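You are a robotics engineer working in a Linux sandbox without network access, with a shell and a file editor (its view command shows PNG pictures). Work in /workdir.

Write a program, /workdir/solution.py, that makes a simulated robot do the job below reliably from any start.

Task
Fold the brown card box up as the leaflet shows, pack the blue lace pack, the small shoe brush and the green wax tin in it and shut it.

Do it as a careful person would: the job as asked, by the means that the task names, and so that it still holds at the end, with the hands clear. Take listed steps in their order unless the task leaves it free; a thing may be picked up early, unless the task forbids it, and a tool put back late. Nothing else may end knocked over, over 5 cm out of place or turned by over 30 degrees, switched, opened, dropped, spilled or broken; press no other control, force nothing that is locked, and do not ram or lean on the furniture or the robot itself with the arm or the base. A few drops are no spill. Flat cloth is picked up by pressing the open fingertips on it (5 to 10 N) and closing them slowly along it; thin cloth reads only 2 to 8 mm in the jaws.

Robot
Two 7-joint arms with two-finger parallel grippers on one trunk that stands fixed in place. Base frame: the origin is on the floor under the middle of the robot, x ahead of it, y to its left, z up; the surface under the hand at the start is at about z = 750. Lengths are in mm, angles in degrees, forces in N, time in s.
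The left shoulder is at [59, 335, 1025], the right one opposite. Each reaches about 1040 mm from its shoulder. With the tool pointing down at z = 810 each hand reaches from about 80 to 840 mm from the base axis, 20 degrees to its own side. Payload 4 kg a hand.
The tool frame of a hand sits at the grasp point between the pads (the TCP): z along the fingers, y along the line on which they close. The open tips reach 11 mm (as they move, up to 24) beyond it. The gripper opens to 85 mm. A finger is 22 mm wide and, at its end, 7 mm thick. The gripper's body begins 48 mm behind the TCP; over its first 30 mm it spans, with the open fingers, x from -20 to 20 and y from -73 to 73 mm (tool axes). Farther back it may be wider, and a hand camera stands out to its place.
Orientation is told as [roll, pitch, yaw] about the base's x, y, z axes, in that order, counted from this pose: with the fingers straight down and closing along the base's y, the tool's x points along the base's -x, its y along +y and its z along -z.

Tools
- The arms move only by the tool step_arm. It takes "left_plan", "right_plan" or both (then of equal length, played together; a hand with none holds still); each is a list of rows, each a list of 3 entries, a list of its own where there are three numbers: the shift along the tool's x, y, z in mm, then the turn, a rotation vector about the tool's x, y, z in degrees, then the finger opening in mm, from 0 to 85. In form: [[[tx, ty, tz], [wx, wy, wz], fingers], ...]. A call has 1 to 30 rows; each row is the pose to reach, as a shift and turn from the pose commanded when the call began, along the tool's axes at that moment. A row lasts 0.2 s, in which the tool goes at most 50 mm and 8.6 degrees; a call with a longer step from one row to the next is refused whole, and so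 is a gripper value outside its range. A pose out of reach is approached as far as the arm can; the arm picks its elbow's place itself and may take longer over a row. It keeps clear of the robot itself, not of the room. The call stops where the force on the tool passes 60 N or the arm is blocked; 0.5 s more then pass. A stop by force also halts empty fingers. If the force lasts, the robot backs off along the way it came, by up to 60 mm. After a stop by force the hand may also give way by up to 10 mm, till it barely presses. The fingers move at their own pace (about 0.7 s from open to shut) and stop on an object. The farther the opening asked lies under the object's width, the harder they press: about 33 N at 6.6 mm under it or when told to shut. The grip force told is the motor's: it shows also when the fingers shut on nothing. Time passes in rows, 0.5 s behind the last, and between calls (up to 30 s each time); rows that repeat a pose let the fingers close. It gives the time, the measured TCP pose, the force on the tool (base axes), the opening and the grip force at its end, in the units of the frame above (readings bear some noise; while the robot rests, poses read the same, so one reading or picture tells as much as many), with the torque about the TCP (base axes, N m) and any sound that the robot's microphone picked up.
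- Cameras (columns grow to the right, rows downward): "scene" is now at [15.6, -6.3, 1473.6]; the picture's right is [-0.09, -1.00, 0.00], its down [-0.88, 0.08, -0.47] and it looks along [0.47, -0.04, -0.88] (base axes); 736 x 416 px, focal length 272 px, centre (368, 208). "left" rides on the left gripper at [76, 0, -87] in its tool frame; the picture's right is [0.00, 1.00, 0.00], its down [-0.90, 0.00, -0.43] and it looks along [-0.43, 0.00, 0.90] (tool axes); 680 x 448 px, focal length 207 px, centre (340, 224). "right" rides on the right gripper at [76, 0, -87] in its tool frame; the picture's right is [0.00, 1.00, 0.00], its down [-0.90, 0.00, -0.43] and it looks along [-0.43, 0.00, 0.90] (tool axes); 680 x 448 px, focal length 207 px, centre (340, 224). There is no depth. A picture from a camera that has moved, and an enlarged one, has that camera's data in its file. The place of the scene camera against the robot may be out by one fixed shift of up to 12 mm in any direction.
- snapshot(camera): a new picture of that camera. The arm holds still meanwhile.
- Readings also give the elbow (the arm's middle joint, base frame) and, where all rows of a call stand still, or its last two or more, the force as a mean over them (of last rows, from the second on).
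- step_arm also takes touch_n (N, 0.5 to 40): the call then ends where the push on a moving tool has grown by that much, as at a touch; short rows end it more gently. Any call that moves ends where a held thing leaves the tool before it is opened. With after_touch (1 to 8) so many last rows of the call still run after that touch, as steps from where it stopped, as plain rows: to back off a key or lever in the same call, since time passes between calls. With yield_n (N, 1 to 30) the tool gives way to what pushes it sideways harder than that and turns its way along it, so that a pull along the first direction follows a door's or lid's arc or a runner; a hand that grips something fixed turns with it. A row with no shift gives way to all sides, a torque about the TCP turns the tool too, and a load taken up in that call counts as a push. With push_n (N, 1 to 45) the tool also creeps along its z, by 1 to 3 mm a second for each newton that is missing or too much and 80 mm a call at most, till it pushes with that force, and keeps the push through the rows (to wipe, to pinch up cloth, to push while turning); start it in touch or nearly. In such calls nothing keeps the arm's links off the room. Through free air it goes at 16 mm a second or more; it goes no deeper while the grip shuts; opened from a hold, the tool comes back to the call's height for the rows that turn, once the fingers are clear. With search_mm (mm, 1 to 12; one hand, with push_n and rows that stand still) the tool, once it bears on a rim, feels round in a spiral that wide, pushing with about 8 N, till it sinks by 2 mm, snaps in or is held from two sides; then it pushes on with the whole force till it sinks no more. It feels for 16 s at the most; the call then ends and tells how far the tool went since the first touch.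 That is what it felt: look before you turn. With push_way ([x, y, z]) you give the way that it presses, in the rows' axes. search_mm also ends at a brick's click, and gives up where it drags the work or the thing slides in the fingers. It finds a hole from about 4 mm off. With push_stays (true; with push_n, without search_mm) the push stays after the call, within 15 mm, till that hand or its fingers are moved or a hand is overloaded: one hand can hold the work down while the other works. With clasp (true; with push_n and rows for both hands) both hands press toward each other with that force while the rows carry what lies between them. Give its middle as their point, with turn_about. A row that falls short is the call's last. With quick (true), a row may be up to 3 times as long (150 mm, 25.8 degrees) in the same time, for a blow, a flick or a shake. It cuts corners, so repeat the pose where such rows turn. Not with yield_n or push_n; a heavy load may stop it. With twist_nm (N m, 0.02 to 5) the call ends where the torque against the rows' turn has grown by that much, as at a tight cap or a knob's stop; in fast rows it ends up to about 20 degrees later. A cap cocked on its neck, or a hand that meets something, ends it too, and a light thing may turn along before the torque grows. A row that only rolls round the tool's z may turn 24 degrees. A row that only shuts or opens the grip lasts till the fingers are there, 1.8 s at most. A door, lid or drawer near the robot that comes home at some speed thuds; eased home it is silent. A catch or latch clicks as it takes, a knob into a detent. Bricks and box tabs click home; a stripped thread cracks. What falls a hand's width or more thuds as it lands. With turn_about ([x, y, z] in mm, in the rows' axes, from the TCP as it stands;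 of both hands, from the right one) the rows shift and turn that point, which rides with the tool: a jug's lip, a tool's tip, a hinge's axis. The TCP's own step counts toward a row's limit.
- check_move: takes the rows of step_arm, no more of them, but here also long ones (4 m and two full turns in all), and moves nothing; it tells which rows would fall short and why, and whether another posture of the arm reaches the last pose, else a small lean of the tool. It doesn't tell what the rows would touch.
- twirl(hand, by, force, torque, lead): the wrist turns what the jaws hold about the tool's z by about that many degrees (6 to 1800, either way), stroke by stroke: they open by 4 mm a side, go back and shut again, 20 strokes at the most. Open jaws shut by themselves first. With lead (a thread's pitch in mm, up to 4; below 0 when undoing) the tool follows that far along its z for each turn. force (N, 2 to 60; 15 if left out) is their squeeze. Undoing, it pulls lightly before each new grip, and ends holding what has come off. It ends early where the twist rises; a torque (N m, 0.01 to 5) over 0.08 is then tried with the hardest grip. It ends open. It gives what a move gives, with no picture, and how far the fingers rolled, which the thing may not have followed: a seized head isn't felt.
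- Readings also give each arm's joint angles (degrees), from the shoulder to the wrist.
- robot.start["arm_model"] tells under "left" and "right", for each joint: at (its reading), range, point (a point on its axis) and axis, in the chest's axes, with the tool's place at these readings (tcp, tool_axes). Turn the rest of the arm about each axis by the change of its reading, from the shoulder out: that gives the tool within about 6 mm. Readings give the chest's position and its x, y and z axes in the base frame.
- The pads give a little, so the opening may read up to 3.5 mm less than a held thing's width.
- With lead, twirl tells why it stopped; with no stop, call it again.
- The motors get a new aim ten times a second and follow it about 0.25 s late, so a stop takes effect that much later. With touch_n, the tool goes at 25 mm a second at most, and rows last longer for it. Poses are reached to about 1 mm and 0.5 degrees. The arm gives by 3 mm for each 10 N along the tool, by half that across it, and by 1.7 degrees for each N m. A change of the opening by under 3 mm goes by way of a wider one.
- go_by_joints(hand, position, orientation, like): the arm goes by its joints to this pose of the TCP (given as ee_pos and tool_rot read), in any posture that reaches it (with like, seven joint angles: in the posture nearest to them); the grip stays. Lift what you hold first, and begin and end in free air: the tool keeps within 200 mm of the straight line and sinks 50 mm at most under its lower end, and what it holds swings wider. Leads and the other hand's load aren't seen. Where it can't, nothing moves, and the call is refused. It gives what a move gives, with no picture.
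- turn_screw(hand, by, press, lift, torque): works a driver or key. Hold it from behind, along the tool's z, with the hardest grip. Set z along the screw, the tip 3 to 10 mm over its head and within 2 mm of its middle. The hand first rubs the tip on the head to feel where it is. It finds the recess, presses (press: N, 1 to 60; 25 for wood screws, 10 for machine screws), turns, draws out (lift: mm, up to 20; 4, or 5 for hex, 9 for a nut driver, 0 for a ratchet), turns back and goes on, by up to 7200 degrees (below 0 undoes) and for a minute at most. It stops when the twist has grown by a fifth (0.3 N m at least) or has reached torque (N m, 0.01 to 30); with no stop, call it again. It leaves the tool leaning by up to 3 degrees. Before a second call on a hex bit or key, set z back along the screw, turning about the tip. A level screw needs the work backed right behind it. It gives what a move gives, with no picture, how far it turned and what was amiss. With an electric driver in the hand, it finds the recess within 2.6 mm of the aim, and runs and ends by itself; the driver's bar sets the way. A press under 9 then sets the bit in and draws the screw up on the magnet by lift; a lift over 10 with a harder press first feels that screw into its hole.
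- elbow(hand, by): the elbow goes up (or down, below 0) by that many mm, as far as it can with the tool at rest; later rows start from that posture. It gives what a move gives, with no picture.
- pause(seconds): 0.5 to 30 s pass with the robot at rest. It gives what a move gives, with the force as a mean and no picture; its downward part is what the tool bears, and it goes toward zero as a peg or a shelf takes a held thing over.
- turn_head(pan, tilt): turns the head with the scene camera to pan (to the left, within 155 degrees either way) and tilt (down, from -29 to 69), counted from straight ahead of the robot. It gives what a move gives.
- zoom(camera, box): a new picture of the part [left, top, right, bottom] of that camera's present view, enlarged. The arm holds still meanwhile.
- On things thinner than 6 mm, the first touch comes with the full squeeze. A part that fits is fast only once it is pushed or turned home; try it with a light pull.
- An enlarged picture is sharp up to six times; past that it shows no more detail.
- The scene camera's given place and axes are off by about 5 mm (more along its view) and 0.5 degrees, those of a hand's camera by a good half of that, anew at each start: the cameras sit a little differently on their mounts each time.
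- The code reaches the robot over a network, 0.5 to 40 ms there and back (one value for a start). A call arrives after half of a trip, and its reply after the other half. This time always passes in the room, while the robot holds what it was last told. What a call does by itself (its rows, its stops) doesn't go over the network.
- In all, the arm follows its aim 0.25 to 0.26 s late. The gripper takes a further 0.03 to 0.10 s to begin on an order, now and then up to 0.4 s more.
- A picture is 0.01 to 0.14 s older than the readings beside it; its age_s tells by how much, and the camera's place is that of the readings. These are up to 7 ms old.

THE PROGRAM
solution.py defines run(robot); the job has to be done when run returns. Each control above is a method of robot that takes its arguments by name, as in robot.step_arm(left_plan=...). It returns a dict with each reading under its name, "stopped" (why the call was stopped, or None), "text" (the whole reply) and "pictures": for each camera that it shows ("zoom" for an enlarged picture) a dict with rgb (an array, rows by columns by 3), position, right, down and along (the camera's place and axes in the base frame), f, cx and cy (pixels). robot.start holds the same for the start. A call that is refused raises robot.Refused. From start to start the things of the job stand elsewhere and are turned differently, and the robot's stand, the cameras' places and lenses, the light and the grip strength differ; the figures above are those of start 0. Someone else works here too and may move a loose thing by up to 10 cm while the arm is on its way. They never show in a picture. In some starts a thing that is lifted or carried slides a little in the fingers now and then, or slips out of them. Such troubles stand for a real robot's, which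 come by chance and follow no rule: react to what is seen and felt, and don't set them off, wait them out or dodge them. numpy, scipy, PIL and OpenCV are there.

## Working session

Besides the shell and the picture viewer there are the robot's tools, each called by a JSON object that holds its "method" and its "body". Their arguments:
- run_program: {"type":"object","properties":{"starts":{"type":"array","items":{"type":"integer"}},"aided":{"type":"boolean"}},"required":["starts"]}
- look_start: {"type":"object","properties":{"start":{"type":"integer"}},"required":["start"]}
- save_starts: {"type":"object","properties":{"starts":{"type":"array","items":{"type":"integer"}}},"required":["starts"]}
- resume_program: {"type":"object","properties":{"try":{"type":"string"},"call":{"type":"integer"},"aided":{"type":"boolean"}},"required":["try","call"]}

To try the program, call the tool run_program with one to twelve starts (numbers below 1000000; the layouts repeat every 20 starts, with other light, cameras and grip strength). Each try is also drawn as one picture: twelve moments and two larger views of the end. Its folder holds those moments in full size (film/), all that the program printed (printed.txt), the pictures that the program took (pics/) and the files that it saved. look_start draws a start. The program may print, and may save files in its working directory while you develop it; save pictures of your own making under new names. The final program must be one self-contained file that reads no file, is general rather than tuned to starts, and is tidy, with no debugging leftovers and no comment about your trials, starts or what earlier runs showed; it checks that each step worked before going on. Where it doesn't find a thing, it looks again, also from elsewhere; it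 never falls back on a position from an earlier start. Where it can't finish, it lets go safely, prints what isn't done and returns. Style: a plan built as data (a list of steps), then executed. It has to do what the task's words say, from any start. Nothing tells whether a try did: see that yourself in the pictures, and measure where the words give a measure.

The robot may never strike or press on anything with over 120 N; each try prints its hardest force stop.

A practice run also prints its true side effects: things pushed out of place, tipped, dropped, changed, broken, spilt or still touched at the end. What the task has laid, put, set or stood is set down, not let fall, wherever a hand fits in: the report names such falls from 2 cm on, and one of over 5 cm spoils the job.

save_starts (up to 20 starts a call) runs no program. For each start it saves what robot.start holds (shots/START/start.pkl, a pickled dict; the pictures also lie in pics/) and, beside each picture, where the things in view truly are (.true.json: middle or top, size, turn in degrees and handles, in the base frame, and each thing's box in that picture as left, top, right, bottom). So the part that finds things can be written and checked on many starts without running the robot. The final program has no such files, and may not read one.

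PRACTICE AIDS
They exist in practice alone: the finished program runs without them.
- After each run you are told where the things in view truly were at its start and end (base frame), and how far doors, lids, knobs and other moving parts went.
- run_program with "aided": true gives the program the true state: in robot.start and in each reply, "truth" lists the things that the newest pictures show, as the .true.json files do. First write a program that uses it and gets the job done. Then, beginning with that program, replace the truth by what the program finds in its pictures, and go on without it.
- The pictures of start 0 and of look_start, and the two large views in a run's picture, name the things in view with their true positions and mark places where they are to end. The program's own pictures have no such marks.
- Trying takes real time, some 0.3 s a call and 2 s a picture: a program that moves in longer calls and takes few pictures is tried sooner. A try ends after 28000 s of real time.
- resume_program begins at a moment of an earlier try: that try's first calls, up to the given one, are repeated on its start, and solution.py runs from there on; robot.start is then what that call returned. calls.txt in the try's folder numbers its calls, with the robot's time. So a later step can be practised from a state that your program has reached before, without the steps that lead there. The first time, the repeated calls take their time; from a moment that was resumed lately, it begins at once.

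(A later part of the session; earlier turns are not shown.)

{"method": "run_program", "body": {"starts": [200,201,202,203,204,205,206,207,208,209,210,211], "aided": false}}

```text
start 200: the program ran to its end; ended at 487 s after 267 calls; force stops 0; side effects: none; picture: runs/042_start200/film.png
truly, at the start (base frame, mm): brown card box middle [478.0, -141.0, 751.0], turned 169.0 degrees; blue lace pack middle [572.0, 273.0, 759.0], turned 110.0 degrees; brown card box inside top [478.0, -143.0, 753.0], turned 169.0 degrees; small shoe brush middle [479.0, 139.0, 760.0], turned -42.0 degrees; green wax tin middle [315.0, 201.0, 760.0], turned 30.0 degrees; brown card box left side middle [587.0, -161.0, 751.0], turned to 0.0 degrees (shut 90.0, open 0.0); brown card box front wall middle [497.0, -42.0, 751.0], turned to -0.0 degrees (shut 90.0, open 0.0); brown card box left front ear middle [606.0, -61.0, 751.0], turned to -0.0 degrees (shut 90.0, open 0.0); brown card box back wall middle [460.0, -240.0, 751.0], turned to -0.0 degrees (shut 90.0, open 0.0); brown card box left back ear middle [568.0, -260.0, 751.0], turned to 0.0 degrees (shut 90.0, open 0.0); brown card box wall top middle [502.0, -15.0, 751.0], turned to -0.0 degrees (shut 90.0, open 0.0); brown card box inner wall middle [507.0, 12.0, 751.0], turned to 0.0 degrees (shut 90.0, open 0.0); brown card box right side middle [370.0, -120.0, 751.0], turned to 0.0 degrees (shut 90.0, open 0.0); brown card box right front ear middle [389.0, -20.0, 751.0], turned to -0.0 degrees (shut 90.0, open 0.0); leaflet middle [776.0, -51.0, 883.0], turned -100.0 degrees; brown card box right back ear middle [351.0, -219.0, 751.0], turned to 0.0 degrees (shut 90.0, open 0.0)
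truly, at the end (base frame, mm): brown card box middle [432.0, -70.0, 751.0], turned -180.0 degrees; blue lace pack middle [410.0, -45.0, 762.0], turned -180.0 degrees; brown card box inside top [432.0, -72.0, 753.0], turned -180.0 degrees; small shoe brush middle [410.0, -104.0, 763.0], turned 0.0 degrees; green wax tin middle [478.0, -65.0, 763.0], turned 30.0 degrees; brown card box wall top middle [432.0, 3.0, 800.0], turned to 87.6 degrees (shut 90.0, open 0.0); brown card box front wall middle [432.0, 7.0, 776.0], turned to 89.4 degrees (shut 90.0, open 0.0); brown card box lid flap middle [432.0, -5.0, 780.0], turned to 87.1 degrees (shut 90.0, open 0.0); brown card box inner wall middle [432.0, 0.0, 776.0], turned to 91.6 degrees (shut 90.0, open 0.0); brown card box lid middle [432.0, -77.0, 800.0], turned to 92.4 degrees (shut 90.0, open 0.0); brown card box left lid wing middle [513.0, -74.0, 781.0], turned to 93.6 degrees (shut 90.0, open 0.0); brown card box right lid wing middle [351.0, -75.0, 781.0], turned to 92.4 degrees (shut 90.0, open 0.0); brown card box left side middle [519.0, -70.0, 776.0], turned to 89.2 degrees (shut 90.0, open 0.0); brown card box right side middle [345.0, -71.0, 776.0], turned to 89.3 degrees (shut 90.0, open 0.0); brown card box back wall middle [432.0, -148.0, 776.0], turned to 87.4 degrees (shut 90.0, open 0.0); leaflet middle [776.0, -51.0, 883.0], turned -100.0 degrees
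truly, parts that move: brown card box left side turns from 90 (shut) to 0 (open) degrees: 0 at the start, 0 to 147.2 on the way, 89.2 at the end; brown card box front wall turns from 90 (shut) to 0 (open) degrees: -0 at the start, -0 to 90.7 on the way, 89.4 at the end; brown card box left front ear turns from 90 (shut) to 0 (open) degrees: -0 at the start, -29.7 to 155 on the way, 89.6 at the end; brown card box back wall turns from 90 (shut) to 0 (open) degrees: -0 at the start, -0.9 to 90.6 on the way, 87.4 at the end; brown card box left back ear turns from 90 (shut) to 0 (open) degrees: 0 at the start, -29.6 to 155 on the way, 89.4 at the end; brown card box wall top turns from 90 (shut) to 0 (open) degrees: -0 at the start, -0 to 96.5 on the way, 87.6 at the end; brown card box inner wall turns from 90 (shut) to 0 (open) degrees: 0 at the start, 0 to 108.4 on the way, 91.6 at the end; brown card box right side turns from 90 (shut) to 0 (open) degrees: 0 at the start, 0 to 152.8 on the way, 89.3 at the end
The box is folded, packed and shut.

start 201: the program ran to its end; ended at 504 s after 271 calls; force stops 0; side effects: none; picture: runs/042_start201/film.png
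truly, at the start (base frame, mm): brown card box middle [466.0, -100.0, 751.0], turned 150.0 degrees; blue lace pack middle [318.0, 229.0, 759.0], turned -52.0 degrees; brown card box inside top [466.0, -101.0, 753.0], turned 150.0 degrees; small shoe brush middle [498.0, 230.0, 760.0], turned 121.0 degrees; green wax tin middle [478.0, 127.0, 760.0], turned 99.0 degrees; brown card box left side middle [563.0, -155.0, 751.0], turned to 0.0 degrees (shut 90.0, open 0.0); brown card box left back ear middle [513.0, -242.0, 751.0], turned to 0.0 degrees (shut 90.0, open 0.0); brown card box back wall middle [417.0, -187.0, 751.0], turned to -0.0 degrees (shut 90.0, open 0.0); brown card box left front ear middle [613.0, -66.0, 751.0], turned to -0.0 degrees (shut 90.0, open 0.0); brown card box front wall middle [516.0, -12.0, 751.0], turned to -0.0 degrees (shut 90.0, open 0.0); leaflet middle [739.0, -49.0, 883.0], turned -88.0 degrees; brown card box wall top middle [530.0, 11.0, 751.0], turned to -0.0 degrees (shut 90.0, open 0.0); brown card box right front ear middle [421.0, 44.0, 751.0], turned to -0.0 degrees (shut 90.0, open 0.0); brown card box inner wall middle [543.0, 35.0, 751.0], turned to 0.0 degrees (shut 90.0, open 0.0); brown card box right side middle [370.0, -45.0, 751.0], turned to -0.0 degrees (shut 90.0, open 0.0); brown card box left lid wing middle [455.0, -323.0, 751.0], turned to 0.0 degrees (shut 90.0, open 0.0)
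truly, at the end (base frame, mm): brown card box middle [436.0, -72.0, 751.0], turned -180.0 degrees; blue lace pack middle [417.0, -47.0, 762.0], turned 0.0 degrees; brown card box inside top [436.0, -73.0, 753.0], turned -180.0 degrees; small shoe brush middle [409.0, -107.0, 763.0], turned -179.0 degrees; green wax tin middle [484.0, -65.0, 763.0], turned 100.0 degrees; brown card box wall top middle [435.0, 2.0, 800.0], turned to 87.0 degrees (shut 90.0, open 0.0); brown card box front wall middle [435.0, 5.0, 776.0], turned to 89.4 degrees (shut 90.0, open 0.0); brown card box lid flap middle [436.0, -6.0, 779.0], turned to 86.8 degrees (shut 90.0, open 0.0); brown card box inner wall middle [436.0, -2.0, 776.0], turned to 92.1 degrees (shut 90.0, open 0.0); brown card box lid middle [436.0, -79.0, 799.0], turned to 92.8 degrees (shut 90.0, open 0.0); brown card box left lid wing middle [517.0, -75.0, 781.0], turned to 92.3 degrees (shut 90.0, open 0.0); brown card box right lid wing middle [355.0, -76.0, 781.0], turned to 92.4 degrees (shut 90.0, open 0.0); brown card box left side middle [523.0, -71.0, 776.0], turned to 89.2 degrees (shut 90.0, open 0.0); brown card box right side middle [349.0, -72.0, 776.0], turned to 89.5 degrees (shut 90.0, open 0.0); brown card box back wall middle [437.0, -149.0, 776.0], turned to 87.4 degrees (shut 90.0, open 0.0); brown card box left back ear middle [497.0, -145.0, 776.0], turned to 89.4 degrees (shut 90.0, open 0.0)
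truly, parts that move: brown card box left side turns from 90 (shut) to 0 (open) degrees: 0 at the start, 0 to 147.3 on the way, 89.2 at the end; brown card box left back ear turns from 90 (shut) to 0 (open) degrees: 0 at the start, -29.9 to 159 on the way, 89.4 at the end; brown card box back wall turns from 90 (shut) to 0 (open) degrees: -0 at the start, -0.9 to 90.6 on the way, 87.4 at the end; brown card box left front ear turns from 90 (shut) to 0 (open) degrees: -0 at the start, -30 to 150.6 on the way, 89.6 at the end; brown card box front wall turns from 90 (shut) to 0 (open) degrees: -0 at the start, -0 to 90.7 on the way, 89.4 at the end; brown card box wall top turns from 90 (shut) to 0 (open) degrees: -0 at the start, -0 to 97 on the way, 87 at the end; brown card box right front ear turns from 90 (shut) to 0 (open) degrees: -0 at the start, -51.2 to 158.3 on the way, 89.6 at the end; brown card box inner wall turns from 90 (shut) to 0 (open) degrees: 0 at the start, 0 to 108.2 on the way, 92.1 at the end
The box is folded, packed and shut.

start 202: the program ran to its end; ended at 534 s after 292 calls; force stops 0; side effects: none; picture: runs/042_start202/film.png
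truly, at the start (base frame, mm): brown card box middle [469.0, -48.0, 751.0], turned -178.0 degrees; blue lace pack middle [302.0, 95.0, 759.0], turned 40.0 degrees; brown card box inside top [470.0, -50.0, 753.0], turned -178.0 degrees; small shoe brush middle [445.0, 271.0, 760.0], turned -145.0 degrees; green wax tin middle [633.0, 155.0, 760.0], turned 45.0 degrees; brown card box left back ear middle [584.0, -144.0, 751.0], turned to 0.0 degrees (shut 90.0, open 0.0); brown card box back wall middle [473.0, -149.0, 751.0], turned to -0.0 degrees (shut 90.0, open 0.0); brown card box left side middle [580.0, -44.0, 751.0], turned to 0.0 degrees (shut 90.0, open 0.0); brown card box left lid wing middle [577.0, -243.0, 751.0], turned to 0.0 degrees (shut 90.0, open 0.0); brown card box lid middle [477.0, -244.0, 751.0], turned to 0.0 degrees (shut 90.0, open 0.0); brown card box left front ear middle [576.0, 59.0, 751.0], turned to -0.0 degrees (shut 90.0, open 0.0); brown card box front wall middle [466.0, 53.0, 751.0], turned to -0.0 degrees (shut 90.0, open 0.0); brown card box inner wall middle [463.0, 107.0, 751.0], turned to 0.0 degrees (shut 90.0, open 0.0); brown card box right back ear middle [363.0, -152.0, 751.0], turned to 0.0 degrees (shut 90.0, open 0.0); brown card box right side middle [359.0, -52.0, 751.0], turned to 0.0 degrees (shut 90.0, open 0.0); leaflet middle [791.0, -177.0, 883.0], turned -92.0 degrees
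truly, at the end (base frame, mm): brown card box middle [436.0, -80.0, 751.0], turned -180.0 degrees; green wax tin middle [477.0, -77.0, 763.0], turned 45.0 degrees; brown card box wall top middle [435.0, -6.0, 800.0], turned to 85.2 degrees (shut 90.0, open 0.0); brown card box front wall middle [435.0, -3.0, 776.0], turned to 89.4 degrees (shut 90.0, open 0.0); brown card box lid flap middle [435.0, -14.0, 780.0], turned to 87.1 degrees (shut 90.0, open 0.0); brown card box inner wall middle [435.0, -10.0, 776.0], turned to 93.9 degrees (shut 90.0, open 0.0); brown card box right front ear middle [378.0, -7.0, 775.0], turned to 89.6 degrees (shut 90.0, open 0.0); brown card box lid middle [436.0, -87.0, 800.0], turned to 92.5 degrees (shut 90.0, open 0.0); brown card box right lid wing middle [355.0, -84.0, 781.0], turned to 93.8 degrees (shut 90.0, open 0.0); brown card box left lid wing middle [517.0, -83.0, 781.0], turned to 93.3 degrees (shut 90.0, open 0.0); brown card box right side middle [349.0, -80.0, 776.0], turned to 90.2 degrees (shut 90.0, open 0.0); brown card box left side middle [522.0, -79.0, 776.0], turned to 89.2 degrees (shut 90.0, open 0.0); brown card box back wall middle [436.0, -157.0, 776.0], turned to 87.4 degrees (shut 90.0, open 0.0); brown card box left back ear middle [496.0, -153.0, 776.0], turned to 89.5 degrees (shut 90.0, open 0.0); brass lace tip middle [348.0, -685.0, 753.0], turned -90.0 degrees; leaflet middle [791.0, -177.0, 883.0], turned -92.0 degrees
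truly, parts that move: brown card box left back ear turns from 90 (shut) to 0 (open) degrees: 0 at the start, -27.9 to 158.2 on the way, 89.5 at the end; brown card box back wall turns from 90 (shut) to 0 (open) degrees: -0 at the start, -0.8 to 90.6 on the way, 87.4 at the end; brown card box left side turns from 90 (shut) to 0 (open) degrees: 0 at the start, 0 to 146.6 on the way, 89.2 at the end; brown card box left lid wing turns from 90 (shut) to 0 (open) degrees: 0 at the start, 0 to 172 on the way, 93.3 at the end; brown card box lid turns from 90 (shut) to 0 (open) degrees: 0 at the start, -0.4 to 92.5 on the way, 92.5 at the end; brown card box left front ear turns from 90 (shut) to 0 (open) degrees: -0 at the start, -27.9 to 151.1 on the way, 89.6 at the end; brown card box front wall turns from 90 (shut) to 0 (open) degrees: -0 at the start, -0 to 90.6 on the way, 89.4 at the end; brown card box inner wall turns from 90 (shut) to 0 (open) degrees: 0 at the start, 0 to 109.4 on the way, 93.9 at the end
Trying to fold the near wing in: the near wing stands at only 84 degrees.
The box is folded, packed and shut.

start 203: the program ran to its end; ended at 516 s after 285 calls; force stops 0; side effects: none; picture: runs/042_start203/film.png
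truly, at the start (base frame, mm): brown card box middle [473.0, -114.0, 751.0], turned -180.0 degrees; blue lace pack middle [308.0, 67.0, 759.0], turned -61.0 degrees; brown card box inside top [473.0, -116.0, 753.0], turned -180.0 degrees; small shoe brush middle [642.0, 154.0, 760.0], turned 157.0 degrees; green wax tin middle [464.0, 183.0, 760.0], turned -89.0 degrees; brown card box back wall middle [474.0, -215.0, 751.0], turned to -0.0 degrees (shut 90.0, open 0.0); brown card box left back ear middle [585.0, -214.0, 751.0], turned to 0.0 degrees (shut 90.0, open 0.0); brown card box lid middle [475.0, -311.0, 751.0], turned to 0.0 degrees (shut 90.0, open 0.0); brown card box left lid wing middle [575.0, -313.0, 751.0], turned to 0.0 degrees (shut 90.0, open 0.0); brown card box left side middle [584.0, -114.0, 751.0], turned to 0.0 degrees (shut 90.0, open 0.0); brown card box right back ear middle [364.0, -215.0, 751.0], turned to 0.0 degrees (shut 90.0, open 0.0); brown card box right lid wing middle [374.0, -314.0, 751.0], turned to 0.0 degrees (shut 90.0, open 0.0); leaflet middle [750.0, -185.0, 883.0], turned -98.0 degrees; brown card box right side middle [363.0, -115.0, 751.0], turned to 0.0 degrees (shut 90.0, open 0.0); brown card box lid flap middle [475.0, -402.0, 751.0], turned to 0.0 degrees (shut 90.0, open 0.0); brown card box front wall middle [473.0, -14.0, 751.0], turned to -0.0 degrees (shut 90.0, open 0.0)
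truly, at the end (base frame, mm): brown card box middle [431.0, -129.0, 751.0], turned 180.0 degrees; blue lace pack middle [403.0, -109.0, 762.0], turned 0.0 degrees; brown card box inside top [431.0, -130.0, 753.0], turned 180.0 degrees; small shoe brush middle [405.0, -164.0, 763.0], turned -180.0 degrees; green wax tin middle [473.0, -131.0, 763.0], turned 0.0 degrees; brown card box wall top middle [431.0, -55.0, 800.0], turned to 86.3 degrees (shut 90.0, open 0.0); brown card box lid flap middle [431.0, -63.0, 783.0], turned to 88.0 degrees (shut 90.0, open 0.0); brown card box front wall middle [431.0, -52.0, 776.0], turned to 89.4 degrees (shut 90.0, open 0.0); brown card box inner wall middle [431.0, -59.0, 776.0], turned to 92.8 degrees (shut 90.0, open 0.0); brown card box right front ear middle [374.0, -55.0, 775.0], turned to 89.6 degrees (shut 90.0, open 0.0); brown card box lid middle [431.0, -136.0, 801.0], turned to 91.3 degrees (shut 90.0, open 0.0); brown card box right lid wing middle [350.0, -132.0, 783.0], turned to 93.9 degrees (shut 90.0, open 0.0); brown card box left lid wing middle [512.0, -133.0, 783.0], turned to 93.5 degrees (shut 90.0, open 0.0); brown card box right side middle [345.0, -129.0, 776.0], turned to 90.3 degrees (shut 90.0, open 0.0); brown card box left side middle [518.0, -129.0, 776.0], turned to 89.1 degrees (shut 90.0, open 0.0); brown card box back wall middle [431.0, -206.0, 776.0], turned to 87.3 degrees (shut 90.0, open 0.0)
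truly, parts that move: brown card box back wall turns from 90 (shut) to 0 (open) degrees: -0 at the start, -0.5 to 90.6 on the way, 87.3 at the end; brown card box left back ear turns from 90 (shut) to 0 (open) degrees: 0 at the start, -27.9 to 154.7 on the way, 89.4 at the end; brown card box lid turns from 90 (shut) to 0 (open) degrees: 0 at the start, -0.4 to 91.3 on the way, 91.3 at the end; brown card box left lid wing turns from 90 (shut) to 0 (open) degrees: 0 at the start, 0 to 172 on the way, 93.5 at the end; brown card box left side turns from 90 (shut) to 0 (open) degrees: 0 at the start, 0 to 146.6 on the way, 89.1 at the end; brown card box right back ear turns from 90 (shut) to 0 (open) degrees: 0 at the start, -63.9 to 164 on the way, 89.4 at the end; brown card box right lid wing turns from 90 (shut) to 0 (open) degrees: 0 at the start, -0.4 to 172 on the way, 93.9 at the end; brown card box right side turns from 90 (shut) to 0 (open) degrees: 0 at the start, 0 to 156.3 on the way, 90.3 at the end
Trying to pack the green wax tin: the left hand lost its hold.
Trying to pack the green wax tin: not in place in the box: green wax tin.
The box is folded, packed and shut.

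start 204: the program ran to its end; ended at 500 s after 271 calls; force stops 0; side effects: none; picture: runs/042_start204/film.png
truly, at the start (base frame, mm): brown card box middle [326.0, -141.0, 751.0], turned 173.0 degrees; blue lace pack middle [246.0, 98.0, 759.0], turned 113.0 degrees; brown card box inside top [326.0, -142.0, 753.0], turned 173.0 degrees; small shoe brush middle [328.0, 204.0, 760.0], turned -164.0 degrees; green wax tin middle [476.0, 186.0, 760.0], turned -77.0 degrees; brown card box left side middle [436.0, -154.0, 751.0], turned to 0.0 degrees (shut 90.0, open 0.0); brown card box left back ear middle [423.0, -254.0, 751.0], turned to 0.0 degrees (shut 90.0, open 0.0); leaflet middle [685.0, -54.0, 883.0], turned -92.0 degrees; brown card box left front ear middle [448.0, -52.0, 751.0], turned to -0.0 degrees (shut 90.0, open 0.0); brown card box left lid wing middle [401.0, -351.0, 751.0], turned to 0.0 degrees (shut 90.0, open 0.0); brown card box back wall middle [314.0, -241.0, 751.0], turned to -0.0 degrees (shut 90.0, open 0.0); brown card box front wall middle [338.0, -41.0, 751.0], turned to -0.0 degrees (shut 90.0, open 0.0); brown card box lid middle [302.0, -335.0, 751.0], turned to -0.0 degrees (shut 90.0, open 0.0); brown card box wall top middle [342.0, -13.0, 751.0], turned to -0.0 degrees (shut 90.0, open 0.0); brown card box inner wall middle [345.0, 13.0, 751.0], turned to 0.0 degrees (shut 90.0, open 0.0); brown card box right side middle [216.0, -127.0, 751.0], turned to 0.0 degrees (shut 90.0, open 0.0)
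truly, at the end (base frame, mm): brown card box middle [430.0, -71.0, 751.0], turned -180.0 degrees; blue lace pack middle [400.0, -48.0, 762.0], turned 180.0 degrees; brown card box inside top [430.0, -73.0, 753.0], turned -180.0 degrees; small shoe brush middle [403.0, -104.0, 763.0], turned 180.0 degrees; green wax tin middle [471.0, -69.0, 763.0], turned -78.0 degrees; brown card box wall top middle [430.0, 2.0, 800.0], turned to 85.2 degrees (shut 90.0, open 0.0); brown card box lid flap middle [430.0, -6.0, 782.0], turned to 87.7 degrees (shut 90.0, open 0.0); brown card box front wall middle [430.0, 5.0, 776.0], turned to 89.4 degrees (shut 90.0, open 0.0); brown card box inner wall middle [430.0, -2.0, 776.0], turned to 93.9 degrees (shut 90.0, open 0.0); brown card box lid middle [430.0, -79.0, 801.0], turned to 91.8 degrees (shut 90.0, open 0.0); brown card box right lid wing middle [349.0, -75.0, 782.0], turned to 94.0 degrees (shut 90.0, open 0.0); brown card box left lid wing middle [510.0, -75.0, 782.0], turned to 94.5 degrees (shut 90.0, open 0.0); brown card box right side middle [343.0, -72.0, 776.0], turned to 89.1 degrees (shut 90.0, open 0.0); brown card box left side middle [517.0, -71.0, 776.0], turned to 89.1 degrees (shut 90.0, open 0.0); brown card box back wall middle [430.0, -149.0, 776.0], turned to 87.3 degrees (shut 90.0, open 0.0); brown card box right back ear middle [370.0, -145.0, 776.0], turned to 89.4 degrees (shut 90.0, open 0.0)
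truly, parts that move: brown card box left side turns from 90 (shut) to 0 (open) degrees: 0 at the start, 0 to 147.1 on the way, 89.1 at the end; brown card box left back ear turns from 90 (shut) to 0 (open) degrees: 0 at the start, -29.1 to 156.4 on the way, 89.4 at the end; brown card box left front ear turns from 90 (shut) to 0 (open) degrees: -0 at the start, -29.2 to 152.8 on the way, 89.6 at the end; brown card box left lid wing turns from 90 (shut) to 0 (open) degrees: 0 at the start, 0 to 172 on the way, 94.5 at the end; brown card box back wall turns from 90 (shut) to 0 (open) degrees: -0 at the start, -0.9 to 90.6 on the way, 87.3 at the end; brown card box front wall turns from 90 (shut) to 0 (open) degrees: -0 at the start, -0 to 90.8 on the way, 89.4 at the end; brown card box lid turns from 90 (shut) to 0 (open) degrees: -0 at the start, -0.3 to 91.8 on the way, 91.8 at the end; brown card box wall top turns from 90 (shut) to 0 (open) degrees: -0 at the start, -0 to 96.6 on the way, 85.2 at the end
The box is folded, packed and shut.

start 205: the program ran to its end; ended at 539 s after 298 calls; force stops 0; side effects: none; picture: runs/042_start205/film.png
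truly, at the start (base frame, mm): brown card box middle [462.0, -118.0, 751.0], turned -168.0 degrees; blue lace pack middle [364.0, 143.0, 759.0], turned 27.0 degrees; brown card box inside top [463.0, -120.0, 753.0], turned -168.0 degrees; small shoe brush middle [474.0, 212.0, 760.0], turned 108.0 degrees; green wax tin middle [684.0, 172.0, 760.0], turned 104.0 degrees; brown card box back wall middle [484.0, -216.0, 751.0], turned to -0.0 degrees (shut 90.0, open 0.0); brown card box left back ear middle [592.0, -192.0, 751.0], turned to 0.0 degrees (shut 90.0, open 0.0); brown card box lid middle [505.0, -310.0, 751.0], turned to 0.0 degrees (shut 90.0, open 0.0); brown card box left side middle [571.0, -94.0, 751.0], turned to 0.0 degrees (shut 90.0, open 0.0); brown card box left lid wing middle [603.0, -291.0, 751.0], turned to 0.0 degrees (shut 90.0, open 0.0); brown card box right back ear middle [376.0, -240.0, 751.0], turned to 0.0 degrees (shut 90.0, open 0.0); brown card box right side middle [354.0, -142.0, 751.0], turned to 0.0 degrees (shut 90.0, open 0.0); brown card box right lid wing middle [408.0, -334.0, 751.0], turned to 0.0 degrees (shut 90.0, open 0.0); brown card box front wall middle [441.0, -20.0, 751.0], turned to -0.0 degrees (shut 90.0, open 0.0); brown card box lid flap middle [524.0, -398.0, 751.0], turned to 0.0 degrees (shut 90.0, open 0.0); brown card box left front ear middle [548.0, 6.0, 751.0], turned to -0.0 degrees (shut 90.0, open 0.0)
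truly, at the end (base frame, mm): brown card box middle [432.0, -68.0, 751.0], turned 180.0 degrees; blue lace pack middle [409.0, -42.0, 762.0], turned 0.0 degrees; green wax tin middle [476.0, -66.0, 763.0], turned 104.0 degrees; brown card box wall top middle [432.0, 6.0, 800.0], turned to 85.5 degrees (shut 90.0, open 0.0); brown card box front wall middle [432.0, 9.0, 776.0], turned to 89.4 degrees (shut 90.0, open 0.0); brown card box lid flap middle [432.0, -2.0, 780.0], turned to 86.9 degrees (shut 90.0, open 0.0); brown card box inner wall middle [432.0, 2.0, 776.0], turned to 93.6 degrees (shut 90.0, open 0.0); brown card box lid middle [432.0, -75.0, 799.0], turned to 92.7 degrees (shut 90.0, open 0.0); brown card box right lid wing middle [351.0, -72.0, 781.0], turned to 90.8 degrees (shut 90.0, open 0.0); brown card box left lid wing middle [513.0, -72.0, 781.0], turned to 93.6 degrees (shut 90.0, open 0.0); brown card box right side middle [346.0, -67.0, 776.0], turned to 90.3 degrees (shut 90.0, open 0.0); brown card box left side middle [519.0, -68.0, 776.0], turned to 89.2 degrees (shut 90.0, open 0.0); brown card box back wall middle [432.0, -145.0, 776.0], turned to 87.4 degrees (shut 90.0, open 0.0); brown card box left back ear middle [492.0, -141.0, 776.0], turned to 89.4 degrees (shut 90.0, open 0.0); brass lace tip middle [398.0, -685.0, 753.0], turned -90.0 degrees
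truly, parts that move: brown card box back wall turns from 90 (shut) to 0 (open) degrees: -0 at the start, -0.9 to 90.6 on the way, 87.4 at the end; brown card box left back ear turns from 90 (shut) to 0 (open) degrees: 0 at the start, -37.2 to 161.5 on the way, 89.4 at the end; brown card box lid turns from 90 (shut) to 0 (open) degrees: 0 at the start, -0.3 to 92.7 on the way, 92.7 at the end; brown card box left side turns from 90 (shut) to 0 (open) degrees: 0 at the start, 0 to 149 on the way, 89.2 at the end; brown card box left lid wing turns from 90 (shut) to 0 (open) degrees: 0 at the start, 0 to 172 on the way, 93.6 at the end; brown card box right back ear turns from 90 (shut) to 0 (open) degrees: 0 at the start, -65.1 to 161.6 on the way, 89.4 at the end; brown card box right side turns from 90 (shut) to 0 (open) degrees: 0 at the start, 0 to 156.7 on the way, 90.3 at the end; brown card box right lid wing turns from 90 (shut) to 0 (open) degrees: 0 at the start, 0 to 172 on the way, 90.8 at the end
Trying to fold the near wing in: the near wing stands at only 74 degrees.
The box is folded, packed and shut.

start 206: the program ran to its end; ended at 521 s after 296 calls; force stops 0; side effects: none; picture: runs/042_start206/film.png
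truly, at the start (base frame, mm): brown card box middle [379.0, -95.0, 751.0], turned -148.0 degrees; blue lace pack middle [467.0, 269.0, 759.0], turned -88.0 degrees; brown card box inside top [380.0, -96.0, 753.0], turned -148.0 degrees; small shoe brush middle [576.0, 180.0, 760.0], turned 27.0 degrees; green wax tin middle [555.0, 284.0, 760.0], turned -43.0 degrees; brown card box left side middle [473.0, -36.0, 751.0], turned to 0.0 degrees (shut 90.0, open 0.0); brown card box left back ear middle [525.0, -122.0, 751.0], turned to 0.0 degrees (shut 90.0, open 0.0); brown card box back wall middle [432.0, -180.0, 751.0], turned to -0.0 degrees (shut 90.0, open 0.0); leaflet middle [714.0, -126.0, 883.0], turned -79.0 degrees; brown card box left front ear middle [419.0, 51.0, 751.0], turned to -0.0 degrees (shut 90.0, open 0.0); brown card box front wall middle [326.0, -9.0, 751.0], turned to -0.0 degrees (shut 90.0, open 0.0); brown card box left lid wing middle [569.0, -211.0, 751.0], turned to 0.0 degrees (shut 90.0, open 0.0); brown card box lid middle [482.0, -262.0, 751.0], turned to 0.0 degrees (shut 90.0, open 0.0); brown card box right side middle [285.0, -153.0, 751.0], turned to 0.0 degrees (shut 90.0, open 0.0); brown card box wall top middle [311.0, 14.0, 751.0], turned to -0.0 degrees (shut 90.0, open 0.0); brown card box right back ear middle [338.0, -238.0, 751.0], turned to 0.0 degrees (shut 90.0, open 0.0)
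truly, at the end (base frame, mm): brown card box middle [431.0, -74.0, 751.0], turned -180.0 degrees; blue lace pack middle [410.0, -50.0, 762.0], turned -180.0 degrees; brown card box inside top [431.0, -75.0, 753.0], turned -180.0 degrees; small shoe brush middle [407.0, -105.0, 763.0], turned 0.0 degrees; green wax tin middle [475.0, -72.0, 772.0], turned -46.0 degrees; brown card box lid flap middle [431.0, -294.0, 895.0], turned to 52.9 degrees (shut 90.0, open 0.0); brown card box wall top middle [431.0, 0.0, 800.0], turned to 86.9 degrees (shut 90.0, open 0.0); brown card box lid middle [431.0, -242.0, 829.0], turned to 2.6 degrees (shut 90.0, open 0.0); brown card box right lid wing middle [351.0, -232.0, 844.0], turned to 95.3 degrees (shut 90.0, open 0.0); brown card box left lid wing middle [512.0, -232.0, 844.0], turned to 94.6 degrees (shut 90.0, open 0.0); brown card box front wall middle [431.0, 3.0, 776.0], turned to 89.4 degrees (shut 90.0, open 0.0); brown card box inner wall middle [431.0, -4.0, 776.0], turned to 92.2 degrees (shut 90.0, open 0.0); brown card box right front ear middle [374.0, 0.0, 775.0], turned to 89.6 degrees (shut 90.0, open 0.0); brown card box right side middle [344.0, -74.0, 776.0], turned to 90.2 degrees (shut 90.0, open 0.0); brown card box left side middle [518.0, -73.0, 776.0], turned to 89.1 degrees (shut 90.0, open 0.0); brown card box back wall middle [431.0, -169.0, 767.0], turned to 38.6 degrees (shut 90.0, open 0.0)
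truly, parts that move: brown card box left side turns from 90 (shut) to 0 (open) degrees: 0 at the start, 0 to 150 on the way, 89.1 at the end; brown card box left back ear turns from 90 (shut) to 0 (open) degrees: 0 at the start, -41.3 to 159.2 on the way, 91.1 at the end; brown card box back wall turns from 90 (shut) to 0 (open) degrees: -0 at the start, -0.9 to 87.4 on the way, 38.6 at the end; brown card box left front ear turns from 90 (shut) to 0 (open) degrees: -0 at the start, -41.3 to 154 on the way, 89.6 at the end; brown card box front wall turns from 90 (shut) to 0 (open) degrees: -0 at the start, -0 to 90.7 on the way, 89.4 at the end; brown card box left lid wing turns from 90 (shut) to 0 (open) degrees: 0 at the start, -0.1 to 172 on the way, 94.6 at the end; brown card box lid turns from 90 (shut) to 0 (open) degrees: 0 at the start, -0.3 to 15.8 on the way, 2.6 at the end; brown card box right side turns from 90 (shut) to 0 (open) degrees: 0 at the start, 0 to 155.5 on the way, 90.2 at the end
Trying to pack the green wax tin: not in place in the box: green wax tin.
Trying to pack the green wax tin: the green wax tin is not to be seen.
Trying to pack the green wax tin: not in place in the box: green wax tin.
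Trying to pack the green wax tin: the green wax tin is not to be seen.
Trying to pack the green wax tin: not in place in the box: green wax tin.
Trying to pack the green wax tin: the green wax tin is not to be seen.
Trying to pack the green wax tin: not in place in the box: green wax tin.
Not done: pack the green wax tin; see that all three things lie in place; shut the lid.

start 207: the program ran to its end; ended at 555 s after 314 calls; force stops 0; side effects: none; picture: runs/042_start207/film.png
truly, at the start (base frame, mm): brown card box middle [373.0, -41.0, 751.0], turned -172.0 degrees; blue lace pack middle [424.0, 238.0, 759.0], turned 87.0 degrees; brown card box inside top [374.0, -43.0, 753.0], turned -172.0 degrees; small shoe brush middle [587.0, 201.0, 760.0], turned 87.0 degrees; green wax tin middle [629.0, 86.0, 760.0], turned -162.0 degrees; brown card box left lid wing middle [499.0, -225.0, 751.0], turned to 0.0 degrees (shut 90.0, open 0.0); brown card box left back ear middle [496.0, -126.0, 751.0], turned to 0.0 degrees (shut 90.0, open 0.0); leaflet middle [712.0, -223.0, 883.0], turned -103.0 degrees; brown card box lid middle [399.0, -235.0, 751.0], turned to -0.0 degrees (shut 90.0, open 0.0); brown card box back wall middle [387.0, -141.0, 751.0], turned to -0.0 degrees (shut 90.0, open 0.0); brown card box left side middle [483.0, -26.0, 751.0], turned to 0.0 degrees (shut 90.0, open 0.0); brown card box lid flap middle [411.0, -326.0, 751.0], turned to 0.0 degrees (shut 90.0, open 0.0); brown card box left front ear middle [469.0, 75.0, 751.0], turned to -0.0 degrees (shut 90.0, open 0.0); brown card box inner wall middle [353.0, 113.0, 751.0], turned to -0.0 degrees (shut 90.0, open 0.0); brown card box right lid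 wing middle [300.0, -252.0, 751.0], turned to 0.0 degrees (shut 90.0, open 0.0); brown card box wall top middle [356.0, 86.0, 751.0], turned to -0.0 degrees (shut 90.0, open 0.0)
truly, at the end (base frame, mm): brown card box middle [431.0, -70.0, 751.0], turned -180.0 degrees; blue lace pack middle [402.0, -45.0, 762.0], turned 0.0 degrees; green wax tin middle [472.0, -68.0, 763.0], turned -159.0 degrees; brown card box wall top middle [430.0, 3.0, 800.0], turned to 87.7 degrees (shut 90.0, open 0.0); brown card box front wall middle [430.0, 7.0, 776.0], turned to 89.4 degrees (shut 90.0, open 0.0); brown card box lid flap middle [430.0, -5.0, 779.0], turned to 86.8 degrees (shut 90.0, open 0.0); brown card box inner wall middle [430.0, -1.0, 776.0], turned to 91.4 degrees (shut 90.0, open 0.0); brown card box lid middle [431.0, -77.0, 799.0], turned to 92.9 degrees (shut 90.0, open 0.0); brown card box right lid wing middle [349.0, -75.0, 781.0], turned to 92.2 degrees (shut 90.0, open 0.0); brown card box left lid wing middle [512.0, -74.0, 781.0], turned to 92.9 degrees (shut 90.0, open 0.0); brown card box right side middle [344.0, -70.0, 776.0], turned to 90.0 degrees (shut 90.0, open 0.0); brown card box left side middle [517.0, -70.0, 776.0], turned to 89.3 degrees (shut 90.0, open 0.0); brown card box back wall middle [431.0, -148.0, 776.0], turned to 87.4 degrees (shut 90.0, open 0.0); brown card box left back ear middle [490.0, -144.0, 776.0], turned to 89.4 degrees (shut 90.0, open 0.0); leaflet middle [712.0, -223.0, 883.0], turned -103.0 degrees; brass lace tip middle [348.0, -685.0, 753.0], turned -90.0 degrees
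truly, parts that move: brown card box left lid wing turns from 90 (shut) to 0 (open) degrees: 0 at the start, 0 to 172 on the way, 92.9 at the end; brown card box left back ear turns from 90 (shut) to 0 (open) degrees: 0 at the start, -32.5 to 159.5 on the way, 89.4 at the end; brown card box lid turns from 90 (shut) to 0 (open) degrees: -0 at the start, -0.3 to 92.9 on the way, 92.9 at the end; brown card box back wall turns from 90 (shut) to 0 (open) degrees: -0 at the start, -0.8 to 90.6 on the way, 87.4 at the end; brown card box left side turns from 90 (shut) to 0 (open) degrees: 0 at the start, 0 to 147.9 on the way, 89.3 at the end; brown card box lid flap turns from 90 (shut) to 0 (open) degrees: 0 at the start, 0 to 103.8 on the way, 86.8 at the end; brown card box left front ear turns from 90 (shut) to 0 (open) degrees: -0 at the start, -32.5 to 154.3 on the way, 89.6 at the end; brown card box inner wall turns from 90 (shut) to 0 (open) degrees: -0 at the start, -0 to 109.3 on the way, 91.4 at the end
Trying to fold the near wing in: the near wing stands at only 82 degrees.
Trying to pack the green wax tin: the left hand lost its hold.
Trying to pack the green wax tin: not in place in the box: green wax tin.
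The box is folded, packed and shut.

start 208: the program ran to its end; ended at 594 s after 320 calls; force stops 0; side effects: none; picture: runs/042_start208/film.png
truly, at the start (base frame, mm): brown card box middle [451.0, -60.0, 751.0], turned -179.0 degrees; blue lace pack middle [413.0, 253.0, 759.0], turned 87.0 degrees; brown card box inside top [451.0, -62.0, 753.0], turned -179.0 degrees; small shoe brush middle [543.0, 218.0, 760.0], turned -24.0 degrees; green wax tin middle [257.0, 79.0, 760.0], turned 103.0 degrees; brown card box back wall middle [452.0, -161.0, 751.0], turned to -0.0 degrees (shut 90.0, open 0.0); brown card box left side middle [561.0, -58.0, 751.0], turned to 0.0 degrees (shut 90.0, open 0.0); brown card box right side middle [340.0, -62.0, 751.0], turned to 0.0 degrees (shut 90.0, open 0.0); brown card box front wall middle [449.0, 41.0, 751.0], turned to -0.0 degrees (shut 90.0, open 0.0); brown card box left back ear middle [563.0, -158.0, 751.0], turned to 0.0 degrees (shut 90.0, open 0.0); brown card box right back ear middle [342.0, -162.0, 751.0], turned to 0.0 degrees (shut 90.0, open 0.0); leaflet middle [721.0, -65.0, 883.0], turned -82.0 degrees; brown card box wall top middle [449.0, 68.0, 751.0], turned to -0.0 degrees (shut 90.0, open 0.0); brown card box left front ear middle [560.0, 44.0, 751.0], turned to -0.0 degrees (shut 90.0, open 0.0); brown card box right front ear middle [339.0, 41.0, 751.0], turned to -0.0 degrees (shut 90.0, open 0.0); brown card box inner wall middle [448.0, 95.0, 751.0], turned to 0.0 degrees (shut 90.0, open 0.0)
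truly, at the end (base frame, mm): brown card box middle [430.0, -77.0, 751.0], turned -180.0 degrees; blue lace pack middle [405.0, -51.0, 762.0], turned 0.0 degrees; small shoe brush middle [408.0, -108.0, 763.0], turned 0.0 degrees; green wax tin middle [475.0, -74.0, 763.0], turned 102.0 degrees; brown card box wall top middle [430.0, -3.0, 800.0], turned to 82.3 degrees (shut 90.0, open 0.0); brown card box front wall middle [430.0, 0.0, 776.0], turned to 89.4 degrees (shut 90.0, open 0.0); brown card box lid flap middle [430.0, -12.0, 781.0], turned to 87.2 degrees (shut 90.0, open 0.0); brown card box inner wall middle [430.0, -7.0, 777.0], turned to 96.7 degrees (shut 90.0, open 0.0); brown card box lid middle [430.0, -84.0, 800.0], turned to 92.4 degrees (shut 90.0, open 0.0); brown card box right lid wing middle [349.0, -81.0, 782.0], turned to 91.4 degrees (shut 90.0, open 0.0); brown card box left side middle [517.0, -77.0, 776.0], turned to 89.2 degrees (shut 90.0, open 0.0); brown card box right side middle [344.0, -77.0, 776.0], turned to 90.1 degrees (shut 90.0, open 0.0); brown card box back wall middle [431.0, -155.0, 776.0], turned to 87.3 degrees (shut 90.0, open 0.0); brown card box right back ear middle [371.0, -150.0, 775.0], turned to 89.4 degrees (shut 90.0, open 0.0); leaflet middle [721.0, -65.0, 883.0], turned -82.0 degrees; brass lace tip middle [298.0, -685.0, 753.0], turned -90.0 degrees
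truly, parts that move: brown card box back wall turns from 90 (shut) to 0 (open) degrees: -0 at the start, -1 to 90.6 on the way, 87.3 at the end; brown card box left side turns from 90 (shut) to 0 (open) degrees: 0 at the start, 0 to 146.7 on the way, 89.2 at the end; brown card box right side turns from 90 (shut) to 0 (open) degrees: 0 at the start, 0 to 157.5 on the way, 90.1 at the end; brown card box front wall turns from 90 (shut) to 0 (open) degrees: -0 at the start, -0 to 90.6 on the way, 89.4 at the end; brown card box left back ear turns from 90 (shut) to 0 (open) degrees: 0 at the start, -27.9 to 161.8 on the way, 89.5 at the end; brown card box right back ear turns from 90 (shut) to 0 (open) degrees: 0 at the start, -67.6 to 162.9 on the way, 89.4 at the end; brown card box wall top turns from 90 (shut) to 0 (open) degrees: -0 at the start, -0 to 97.3 on the way, 82.3 at the end; brown card box left front ear turns from 90 (shut) to 0 (open) degrees: -0 at the start, -27.9 to 153.7 on the way, 89.6 at the end
Trying to roll the front wall over into its slots: the tabs did not click.
Trying to fold the near wing in: the near wing stands at only 84 degrees.
The box is folded, packed and shut.

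start 209: the program ran to its end; ended at 499 s after 271 calls; force stops 0; side effects: none; picture: runs/042_start209/film.png
truly, at the start (base frame, mm): brown card box middle [470.0, -149.0, 751.0], turned 154.0 degrees; blue lace pack middle [423.0, 227.0, 759.0], turned 5.0 degrees; brown card box inside top [469.0, -151.0, 753.0], turned 154.0 degrees; small shoe brush middle [503.0, 166.0, 760.0], turned -179.0 degrees; green wax tin middle [631.0, 212.0, 760.0], turned 164.0 degrees; brown card box back wall middle [426.0, -240.0, 751.0], turned to 0.0 degrees (shut 90.0, open 0.0); brown card box right back ear middle [327.0, -191.0, 751.0], turned to 0.0 degrees (shut 90.0, open 0.0); brown card box right side middle [370.0, -101.0, 751.0], turned to -0.0 degrees (shut 90.0, open 0.0); brown card box lid middle [384.0, -326.0, 751.0], turned to 0.0 degrees (shut 90.0, open 0.0); brown card box left back ear middle [525.0, -287.0, 751.0], turned to 0.0 degrees (shut 90.0, open 0.0); brown card box left side middle [569.0, -197.0, 751.0], turned to 0.0 degrees (shut 90.0, open 0.0); brown card box front wall middle [514.0, -58.0, 751.0], turned to -0.0 degrees (shut 90.0, open 0.0); brown card box right lid wing middle [292.0, -284.0, 751.0], turned to 0.0 degrees (shut 90.0, open 0.0); brown card box right front ear middle [415.0, -9.0, 751.0], turned to -0.0 degrees (shut 90.0, open 0.0); brown card box wall top middle [526.0, -34.0, 751.0], turned to 0.0 degrees (shut 90.0, open 0.0); brown card box left lid wing middle [473.0, -372.0, 751.0], turned to 0.0 degrees (shut 90.0, open 0.0)
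truly, at the end (base frame, mm): brown card box middle [439.0, -68.0, 751.0], turned -180.0 degrees; blue lace pack middle [416.0, -46.0, 762.0], turned 0.0 degrees; small shoe brush middle [418.0, -101.0, 763.0], turned -179.0 degrees; green wax tin middle [485.0, -64.0, 763.0], turned 164.0 degrees; brown card box wall top middle [438.0, 6.0, 800.0], turned to 88.1 degrees (shut 90.0, open 0.0); brown card box front wall middle [438.0, 9.0, 776.0], turned to 89.4 degrees (shut 90.0, open 0.0); brown card box lid flap middle [438.0, -3.0, 782.0], turned to 87.5 degrees (shut 90.0, open 0.0); brown card box inner wall middle [438.0, 2.0, 776.0], turned to 91.0 degrees (shut 90.0, open 0.0); brown card box lid middle [439.0, -75.0, 800.0], turned to 92.0 degrees (shut 90.0, open 0.0); brown card box right lid wing middle [356.0, -72.0, 782.0], turned to 87.8 degrees (shut 90.0, open 0.0); brown card box left lid wing middle [519.0, -72.0, 782.0], turned to 93.8 degrees (shut 90.0, open 0.0); brown card box right side middle [352.0, -68.0, 776.0], turned to 90.0 degrees (shut 90.0, open 0.0); brown card box left side middle [525.0, -68.0, 776.0], turned to 89.1 degrees (shut 90.0, open 0.0); brown card box back wall middle [439.0, -146.0, 776.0], turned to 87.3 degrees (shut 90.0, open 0.0); brown card box right back ear middle [379.0, -142.0, 775.0], turned to 89.4 degrees (shut 90.0, open 0.0); brown card box left back ear middle [499.0, -141.0, 776.0], turned to 89.4 degrees (shut 90.0, open 0.0)
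truly, parts that move: brown card box back wall turns from 90 (shut) to 0 (open) degrees: 0 at the start, -0.7 to 90.6 on the way, 87.3 at the end; brown card box right back ear turns from 90 (shut) to 0 (open) degrees: 0 at the start, -68 to 162.9 on the way, 89.4 at the end; brown card box right side turns from 90 (shut) to 0 (open) degrees: -0 at the start, -0 to 157.5 on the way, 90 at the end; brown card box lid turns from 90 (shut) to 0 (open) degrees: 0 at the start, -0.3 to 92 on the way, 92 at the end; brown card box left back ear turns from 90 (shut) to 0 (open) degrees: 0 at the start, -41.9 to 159.1 on the way, 89.4 at the end; brown card box left side turns from 90 (shut) to 0 (open) degrees: 0 at the start, 0 to 150.1 on the way, 89.1 at the end; brown card box front wall turns from 90 (shut) to 0 (open) degrees: -0 at the start, -0 to 90.6 on the way, 89.4 at the end; brown card box right lid wing turns from 90 (shut) to 0 (open) degrees: 0 at the start, -0.2 to 161.7 on the way, 87.8 at the end
The box is folded, packed and shut.

start 210: the program ran to its end; ended at 507 s after 273 calls; force stops 0; side effects: none; picture: runs/042_start210/film.png
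truly, at the start (base frame, mm): brown card box middle [396.0, -54.0, 751.0], turned -162.0 degrees; blue lace pack middle [295.0, 223.0, 759.0], turned -127.0 degrees; brown card box inside top [396.0, -55.0, 753.0], turned -162.0 degrees; small shoe brush middle [424.0, 278.0, 760.0], turned 52.0 degrees; green wax tin middle [581.0, 261.0, 760.0], turned -177.0 degrees; brown card box right side middle [290.0, -88.0, 751.0], turned to 0.0 degrees (shut 90.0, open 0.0); brown card box front wall middle [364.0, 42.0, 751.0], turned to -0.0 degrees (shut 90.0, open 0.0); brown card box back wall middle [427.0, -149.0, 751.0], turned to -0.0 degrees (shut 90.0, open 0.0); brown card box wall top middle [356.0, 68.0, 751.0], turned to -0.0 degrees (shut 90.0, open 0.0); brown card box right front ear middle [259.0, 9.0, 751.0], turned to -0.0 degrees (shut 90.0, open 0.0); brown card box left side middle [501.0, -19.0, 751.0], turned to 0.0 degrees (shut 90.0, open 0.0); brown card box right back ear middle [322.0, -183.0, 751.0], turned to 0.0 degrees (shut 90.0, open 0.0); brown card box inner wall middle [347.0, 94.0, 751.0], turned to -0.0 degrees (shut 90.0, open 0.0); brown card box left front ear middle [469.0, 78.0, 751.0], turned to -0.0 degrees (shut 90.0, open 0.0); brown card box left back ear middle [532.0, -115.0, 751.0], turned to 0.0 degrees (shut 90.0, open 0.0); brown card box lid middle [456.0, -240.0, 751.0], turned to 0.0 degrees (shut 90.0, open 0.0)
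truly, at the end (base frame, mm): brown card box middle [430.0, -75.0, 751.0], turned -179.0 degrees; blue lace pack middle [405.0, -54.0, 762.0], turned -179.0 degrees; small shoe brush middle [404.0, -110.0, 763.0], turned 1.0 degrees; green wax tin middle [474.0, -76.0, 763.0], turned -176.0 degrees; brown card box wall top middle [429.0, -2.0, 800.0], turned to 86.3 degrees (shut 90.0, open 0.0); brown card box front wall middle [429.0, 1.0, 776.0], turned to 89.4 degrees (shut 90.0, open 0.0); brown card box lid flap middle [429.0, -10.0, 779.0], turned to 86.7 degrees (shut 90.0, open 0.0); brown card box inner wall middle [429.0, -6.0, 776.0], turned to 92.9 degrees (shut 90.0, open 0.0); brown card box right front ear middle [371.0, -3.0, 776.0], turned to 89.6 degrees (shut 90.0, open 0.0); brown card box lid middle [430.0, -83.0, 799.0], turned to 92.9 degrees (shut 90.0, open 0.0); brown card box left lid wing middle [511.0, -79.0, 781.0], turned to 93.2 degrees (shut 90.0, open 0.0); brown card box right lid wing middle [349.0, -81.0, 781.0], turned to 94.3 degrees (shut 90.0, open 0.0); brown card box left side middle [516.0, -74.0, 776.0], turned to 89.3 degrees (shut 90.0, open 0.0); brown card box right side middle [343.0, -76.0, 776.0], turned to 89.9 degrees (shut 90.0, open 0.0); brown card box back wall middle [430.0, -153.0, 776.0], turned to 87.4 degrees (shut 90.0, open 0.0); brown card box left back ear middle [490.0, -148.0, 776.0], turned to 89.4 degrees (shut 90.0, open 0.0)
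truly, parts that move: brown card box right side turns from 90 (shut) to 0 (open) degrees: 0 at the start, 0 to 153.9 on the way, 89.9 at the end; brown card box front wall turns from 90 (shut) to 0 (open) degrees: -0 at the start, -0 to 90.7 on the way, 89.4 at the end; brown card box back wall turns from 90 (shut) to 0 (open) degrees: -0 at the start, -0.9 to 90.6 on the way, 87.4 at the end; brown card box wall top turns from 90 (shut) to 0 (open) degrees: -0 at the start, -0 to 96.5 on the way, 86.3 at the end; brown card box right front ear turns from 90 (shut) to 0 (open) degrees: -0 at the start, -56 to 154.7 on the way, 89.6 at the end; brown card box left side turns from 90 (shut) to 0 (open) degrees: 0 at the start, 0 to 147.1 on the way, 89.3 at the end; brown card box right back ear turns from 90 (shut) to 0 (open) degrees: 0 at the start, -56 to 159.7 on the way, 89.4 at the end; brown card box inner wall turns from 90 (shut) to 0 (open) degrees: -0 at the start, -0 to 108.2 on the way, 92.9 at the end
The box is folded, packed and shut.

start 211: the program ran to its end; ended at 512 s after 276 calls; force stops 0; side effects: none; picture: runs/042_start211/film.png
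truly, at the start (base frame, mm): brown card box middle [367.0, -48.0, 751.0], turned 170.0 degrees; blue lace pack middle [336.0, 278.0, 759.0], turned -133.0 degrees; brown card box inside top [367.0, -50.0, 753.0], turned 170.0 degrees; small shoe brush middle [441.0, 290.0, 760.0], turned 68.0 degrees; green wax tin middle [547.0, 185.0, 760.0], turned -114.0 degrees; brown card box front wall middle [385.0, 51.0, 751.0], turned to -0.0 degrees (shut 90.0, open 0.0); brown card box left side middle [476.0, -67.0, 751.0], turned to 0.0 degrees (shut 90.0, open 0.0); brown card box wall top middle [389.0, 78.0, 751.0], turned to -0.0 degrees (shut 90.0, open 0.0); brown card box right side middle [258.0, -29.0, 751.0], turned to 0.0 degrees (shut 90.0, open 0.0); brown card box back wall middle [350.0, -147.0, 751.0], turned to -0.0 degrees (shut 90.0, open 0.0); brown card box left front ear middle [494.0, 34.0, 751.0], turned to -0.0 degrees (shut 90.0, open 0.0); brown card box inner wall middle [394.0, 105.0, 751.0], turned to 0.0 degrees (shut 90.0, open 0.0); brown card box right front ear middle [276.0, 72.0, 751.0], turned to -0.0 degrees (shut 90.0, open 0.0); brown card box left back ear middle [459.0, -166.0, 751.0], turned to 0.0 degrees (shut 90.0, open 0.0); brown card box right back ear middle [241.0, -128.0, 751.0], turned to 0.0 degrees (shut 90.0, open 0.0); brown card box lid middle [333.0, -241.0, 751.0], turned to 0.0 degrees (shut 90.0, open 0.0)
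truly, at the end (base frame, mm): brown card box middle [427.0, -64.0, 751.0], turned 179.0 degrees; blue lace pack middle [409.0, -40.0, 762.0], turned 179.0 degrees; brown card box inside top [427.0, -66.0, 753.0], turned 179.0 degrees; small shoe brush middle [408.0, -97.0, 763.0], turned -1.0 degrees; green wax tin middle [474.0, -63.0, 763.0], turned -115.0 degrees; brown card box wall top middle [428.0, 9.0, 800.0], turned to 87.0 degrees (shut 90.0, open 0.0); brown card box lid flap middle [428.0, 1.0, 782.0], turned to 87.7 degrees (shut 90.0, open 0.0); brown card box front wall middle [428.0, 13.0, 776.0], turned to 89.4 degrees (shut 90.0, open 0.0); brown card box inner wall middle [428.0, 6.0, 776.0], turned to 92.2 degrees (shut 90.0, open 0.0); brown card box lid middle [427.0, -71.0, 801.0], turned to 91.8 degrees (shut 90.0, open 0.0); brown card box right lid wing middle [347.0, -67.0, 782.0], turned to 95.2 degrees (shut 90.0, open 0.0); brown card box left lid wing middle [508.0, -69.0, 782.0], turned to 94.1 degrees (shut 90.0, open 0.0); brown card box right side middle [340.0, -63.0, 776.0], turned to 90.1 degrees (shut 90.0, open 0.0); brown card box left side middle [514.0, -65.0, 776.0], turned to 89.1 degrees (shut 90.0, open 0.0); brown card box back wall middle [426.0, -142.0, 776.0], turned to 87.3 degrees (shut 90.0, open 0.0); brown card box right back ear middle [366.0, -137.0, 775.0], turned to 89.4 degrees (shut 90.0, open 0.0)
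truly, parts that move: brown card box front wall turns from 90 (shut) to 0 (open) degrees: -0 at the start, -0 to 90.6 on the way, 89.4 at the end; brown card box left side turns from 90 (shut) to 0 (open) degrees: 0 at the start, 0 to 150.3 on the way, 89.1 at the end; brown card box wall top turns from 90 (shut) to 0 (open) degrees: -0 at the start, -0 to 96.7 on the way, 87 at the end; brown card box right side turns from 90 (shut) to 0 (open) degrees: 0 at the start, 0 to 156.1 on the way, 90.1 at the end; brown card box back wall turns from 90 (shut) to 0 (open) degrees: -0 at the start, -0.8 to 90.7 on the way, 87.3 at the end; brown card box left front ear turns from 90 (shut) to 0 (open) degrees: -0 at the start, -42.6 to 155.7 on the way, 89.6 at the end; brown card box inner wall turns from 90 (shut) to 0 (open) degrees: 0 at the start, 0 to 109.3 on the way, 92.2 at the end; brown card box right front ear turns from 90 (shut) to 0 (open) degrees: -0 at the start, -63.1 to 158.8 on the way, 89.6 at the end
The box is folded, packed and shut.
```

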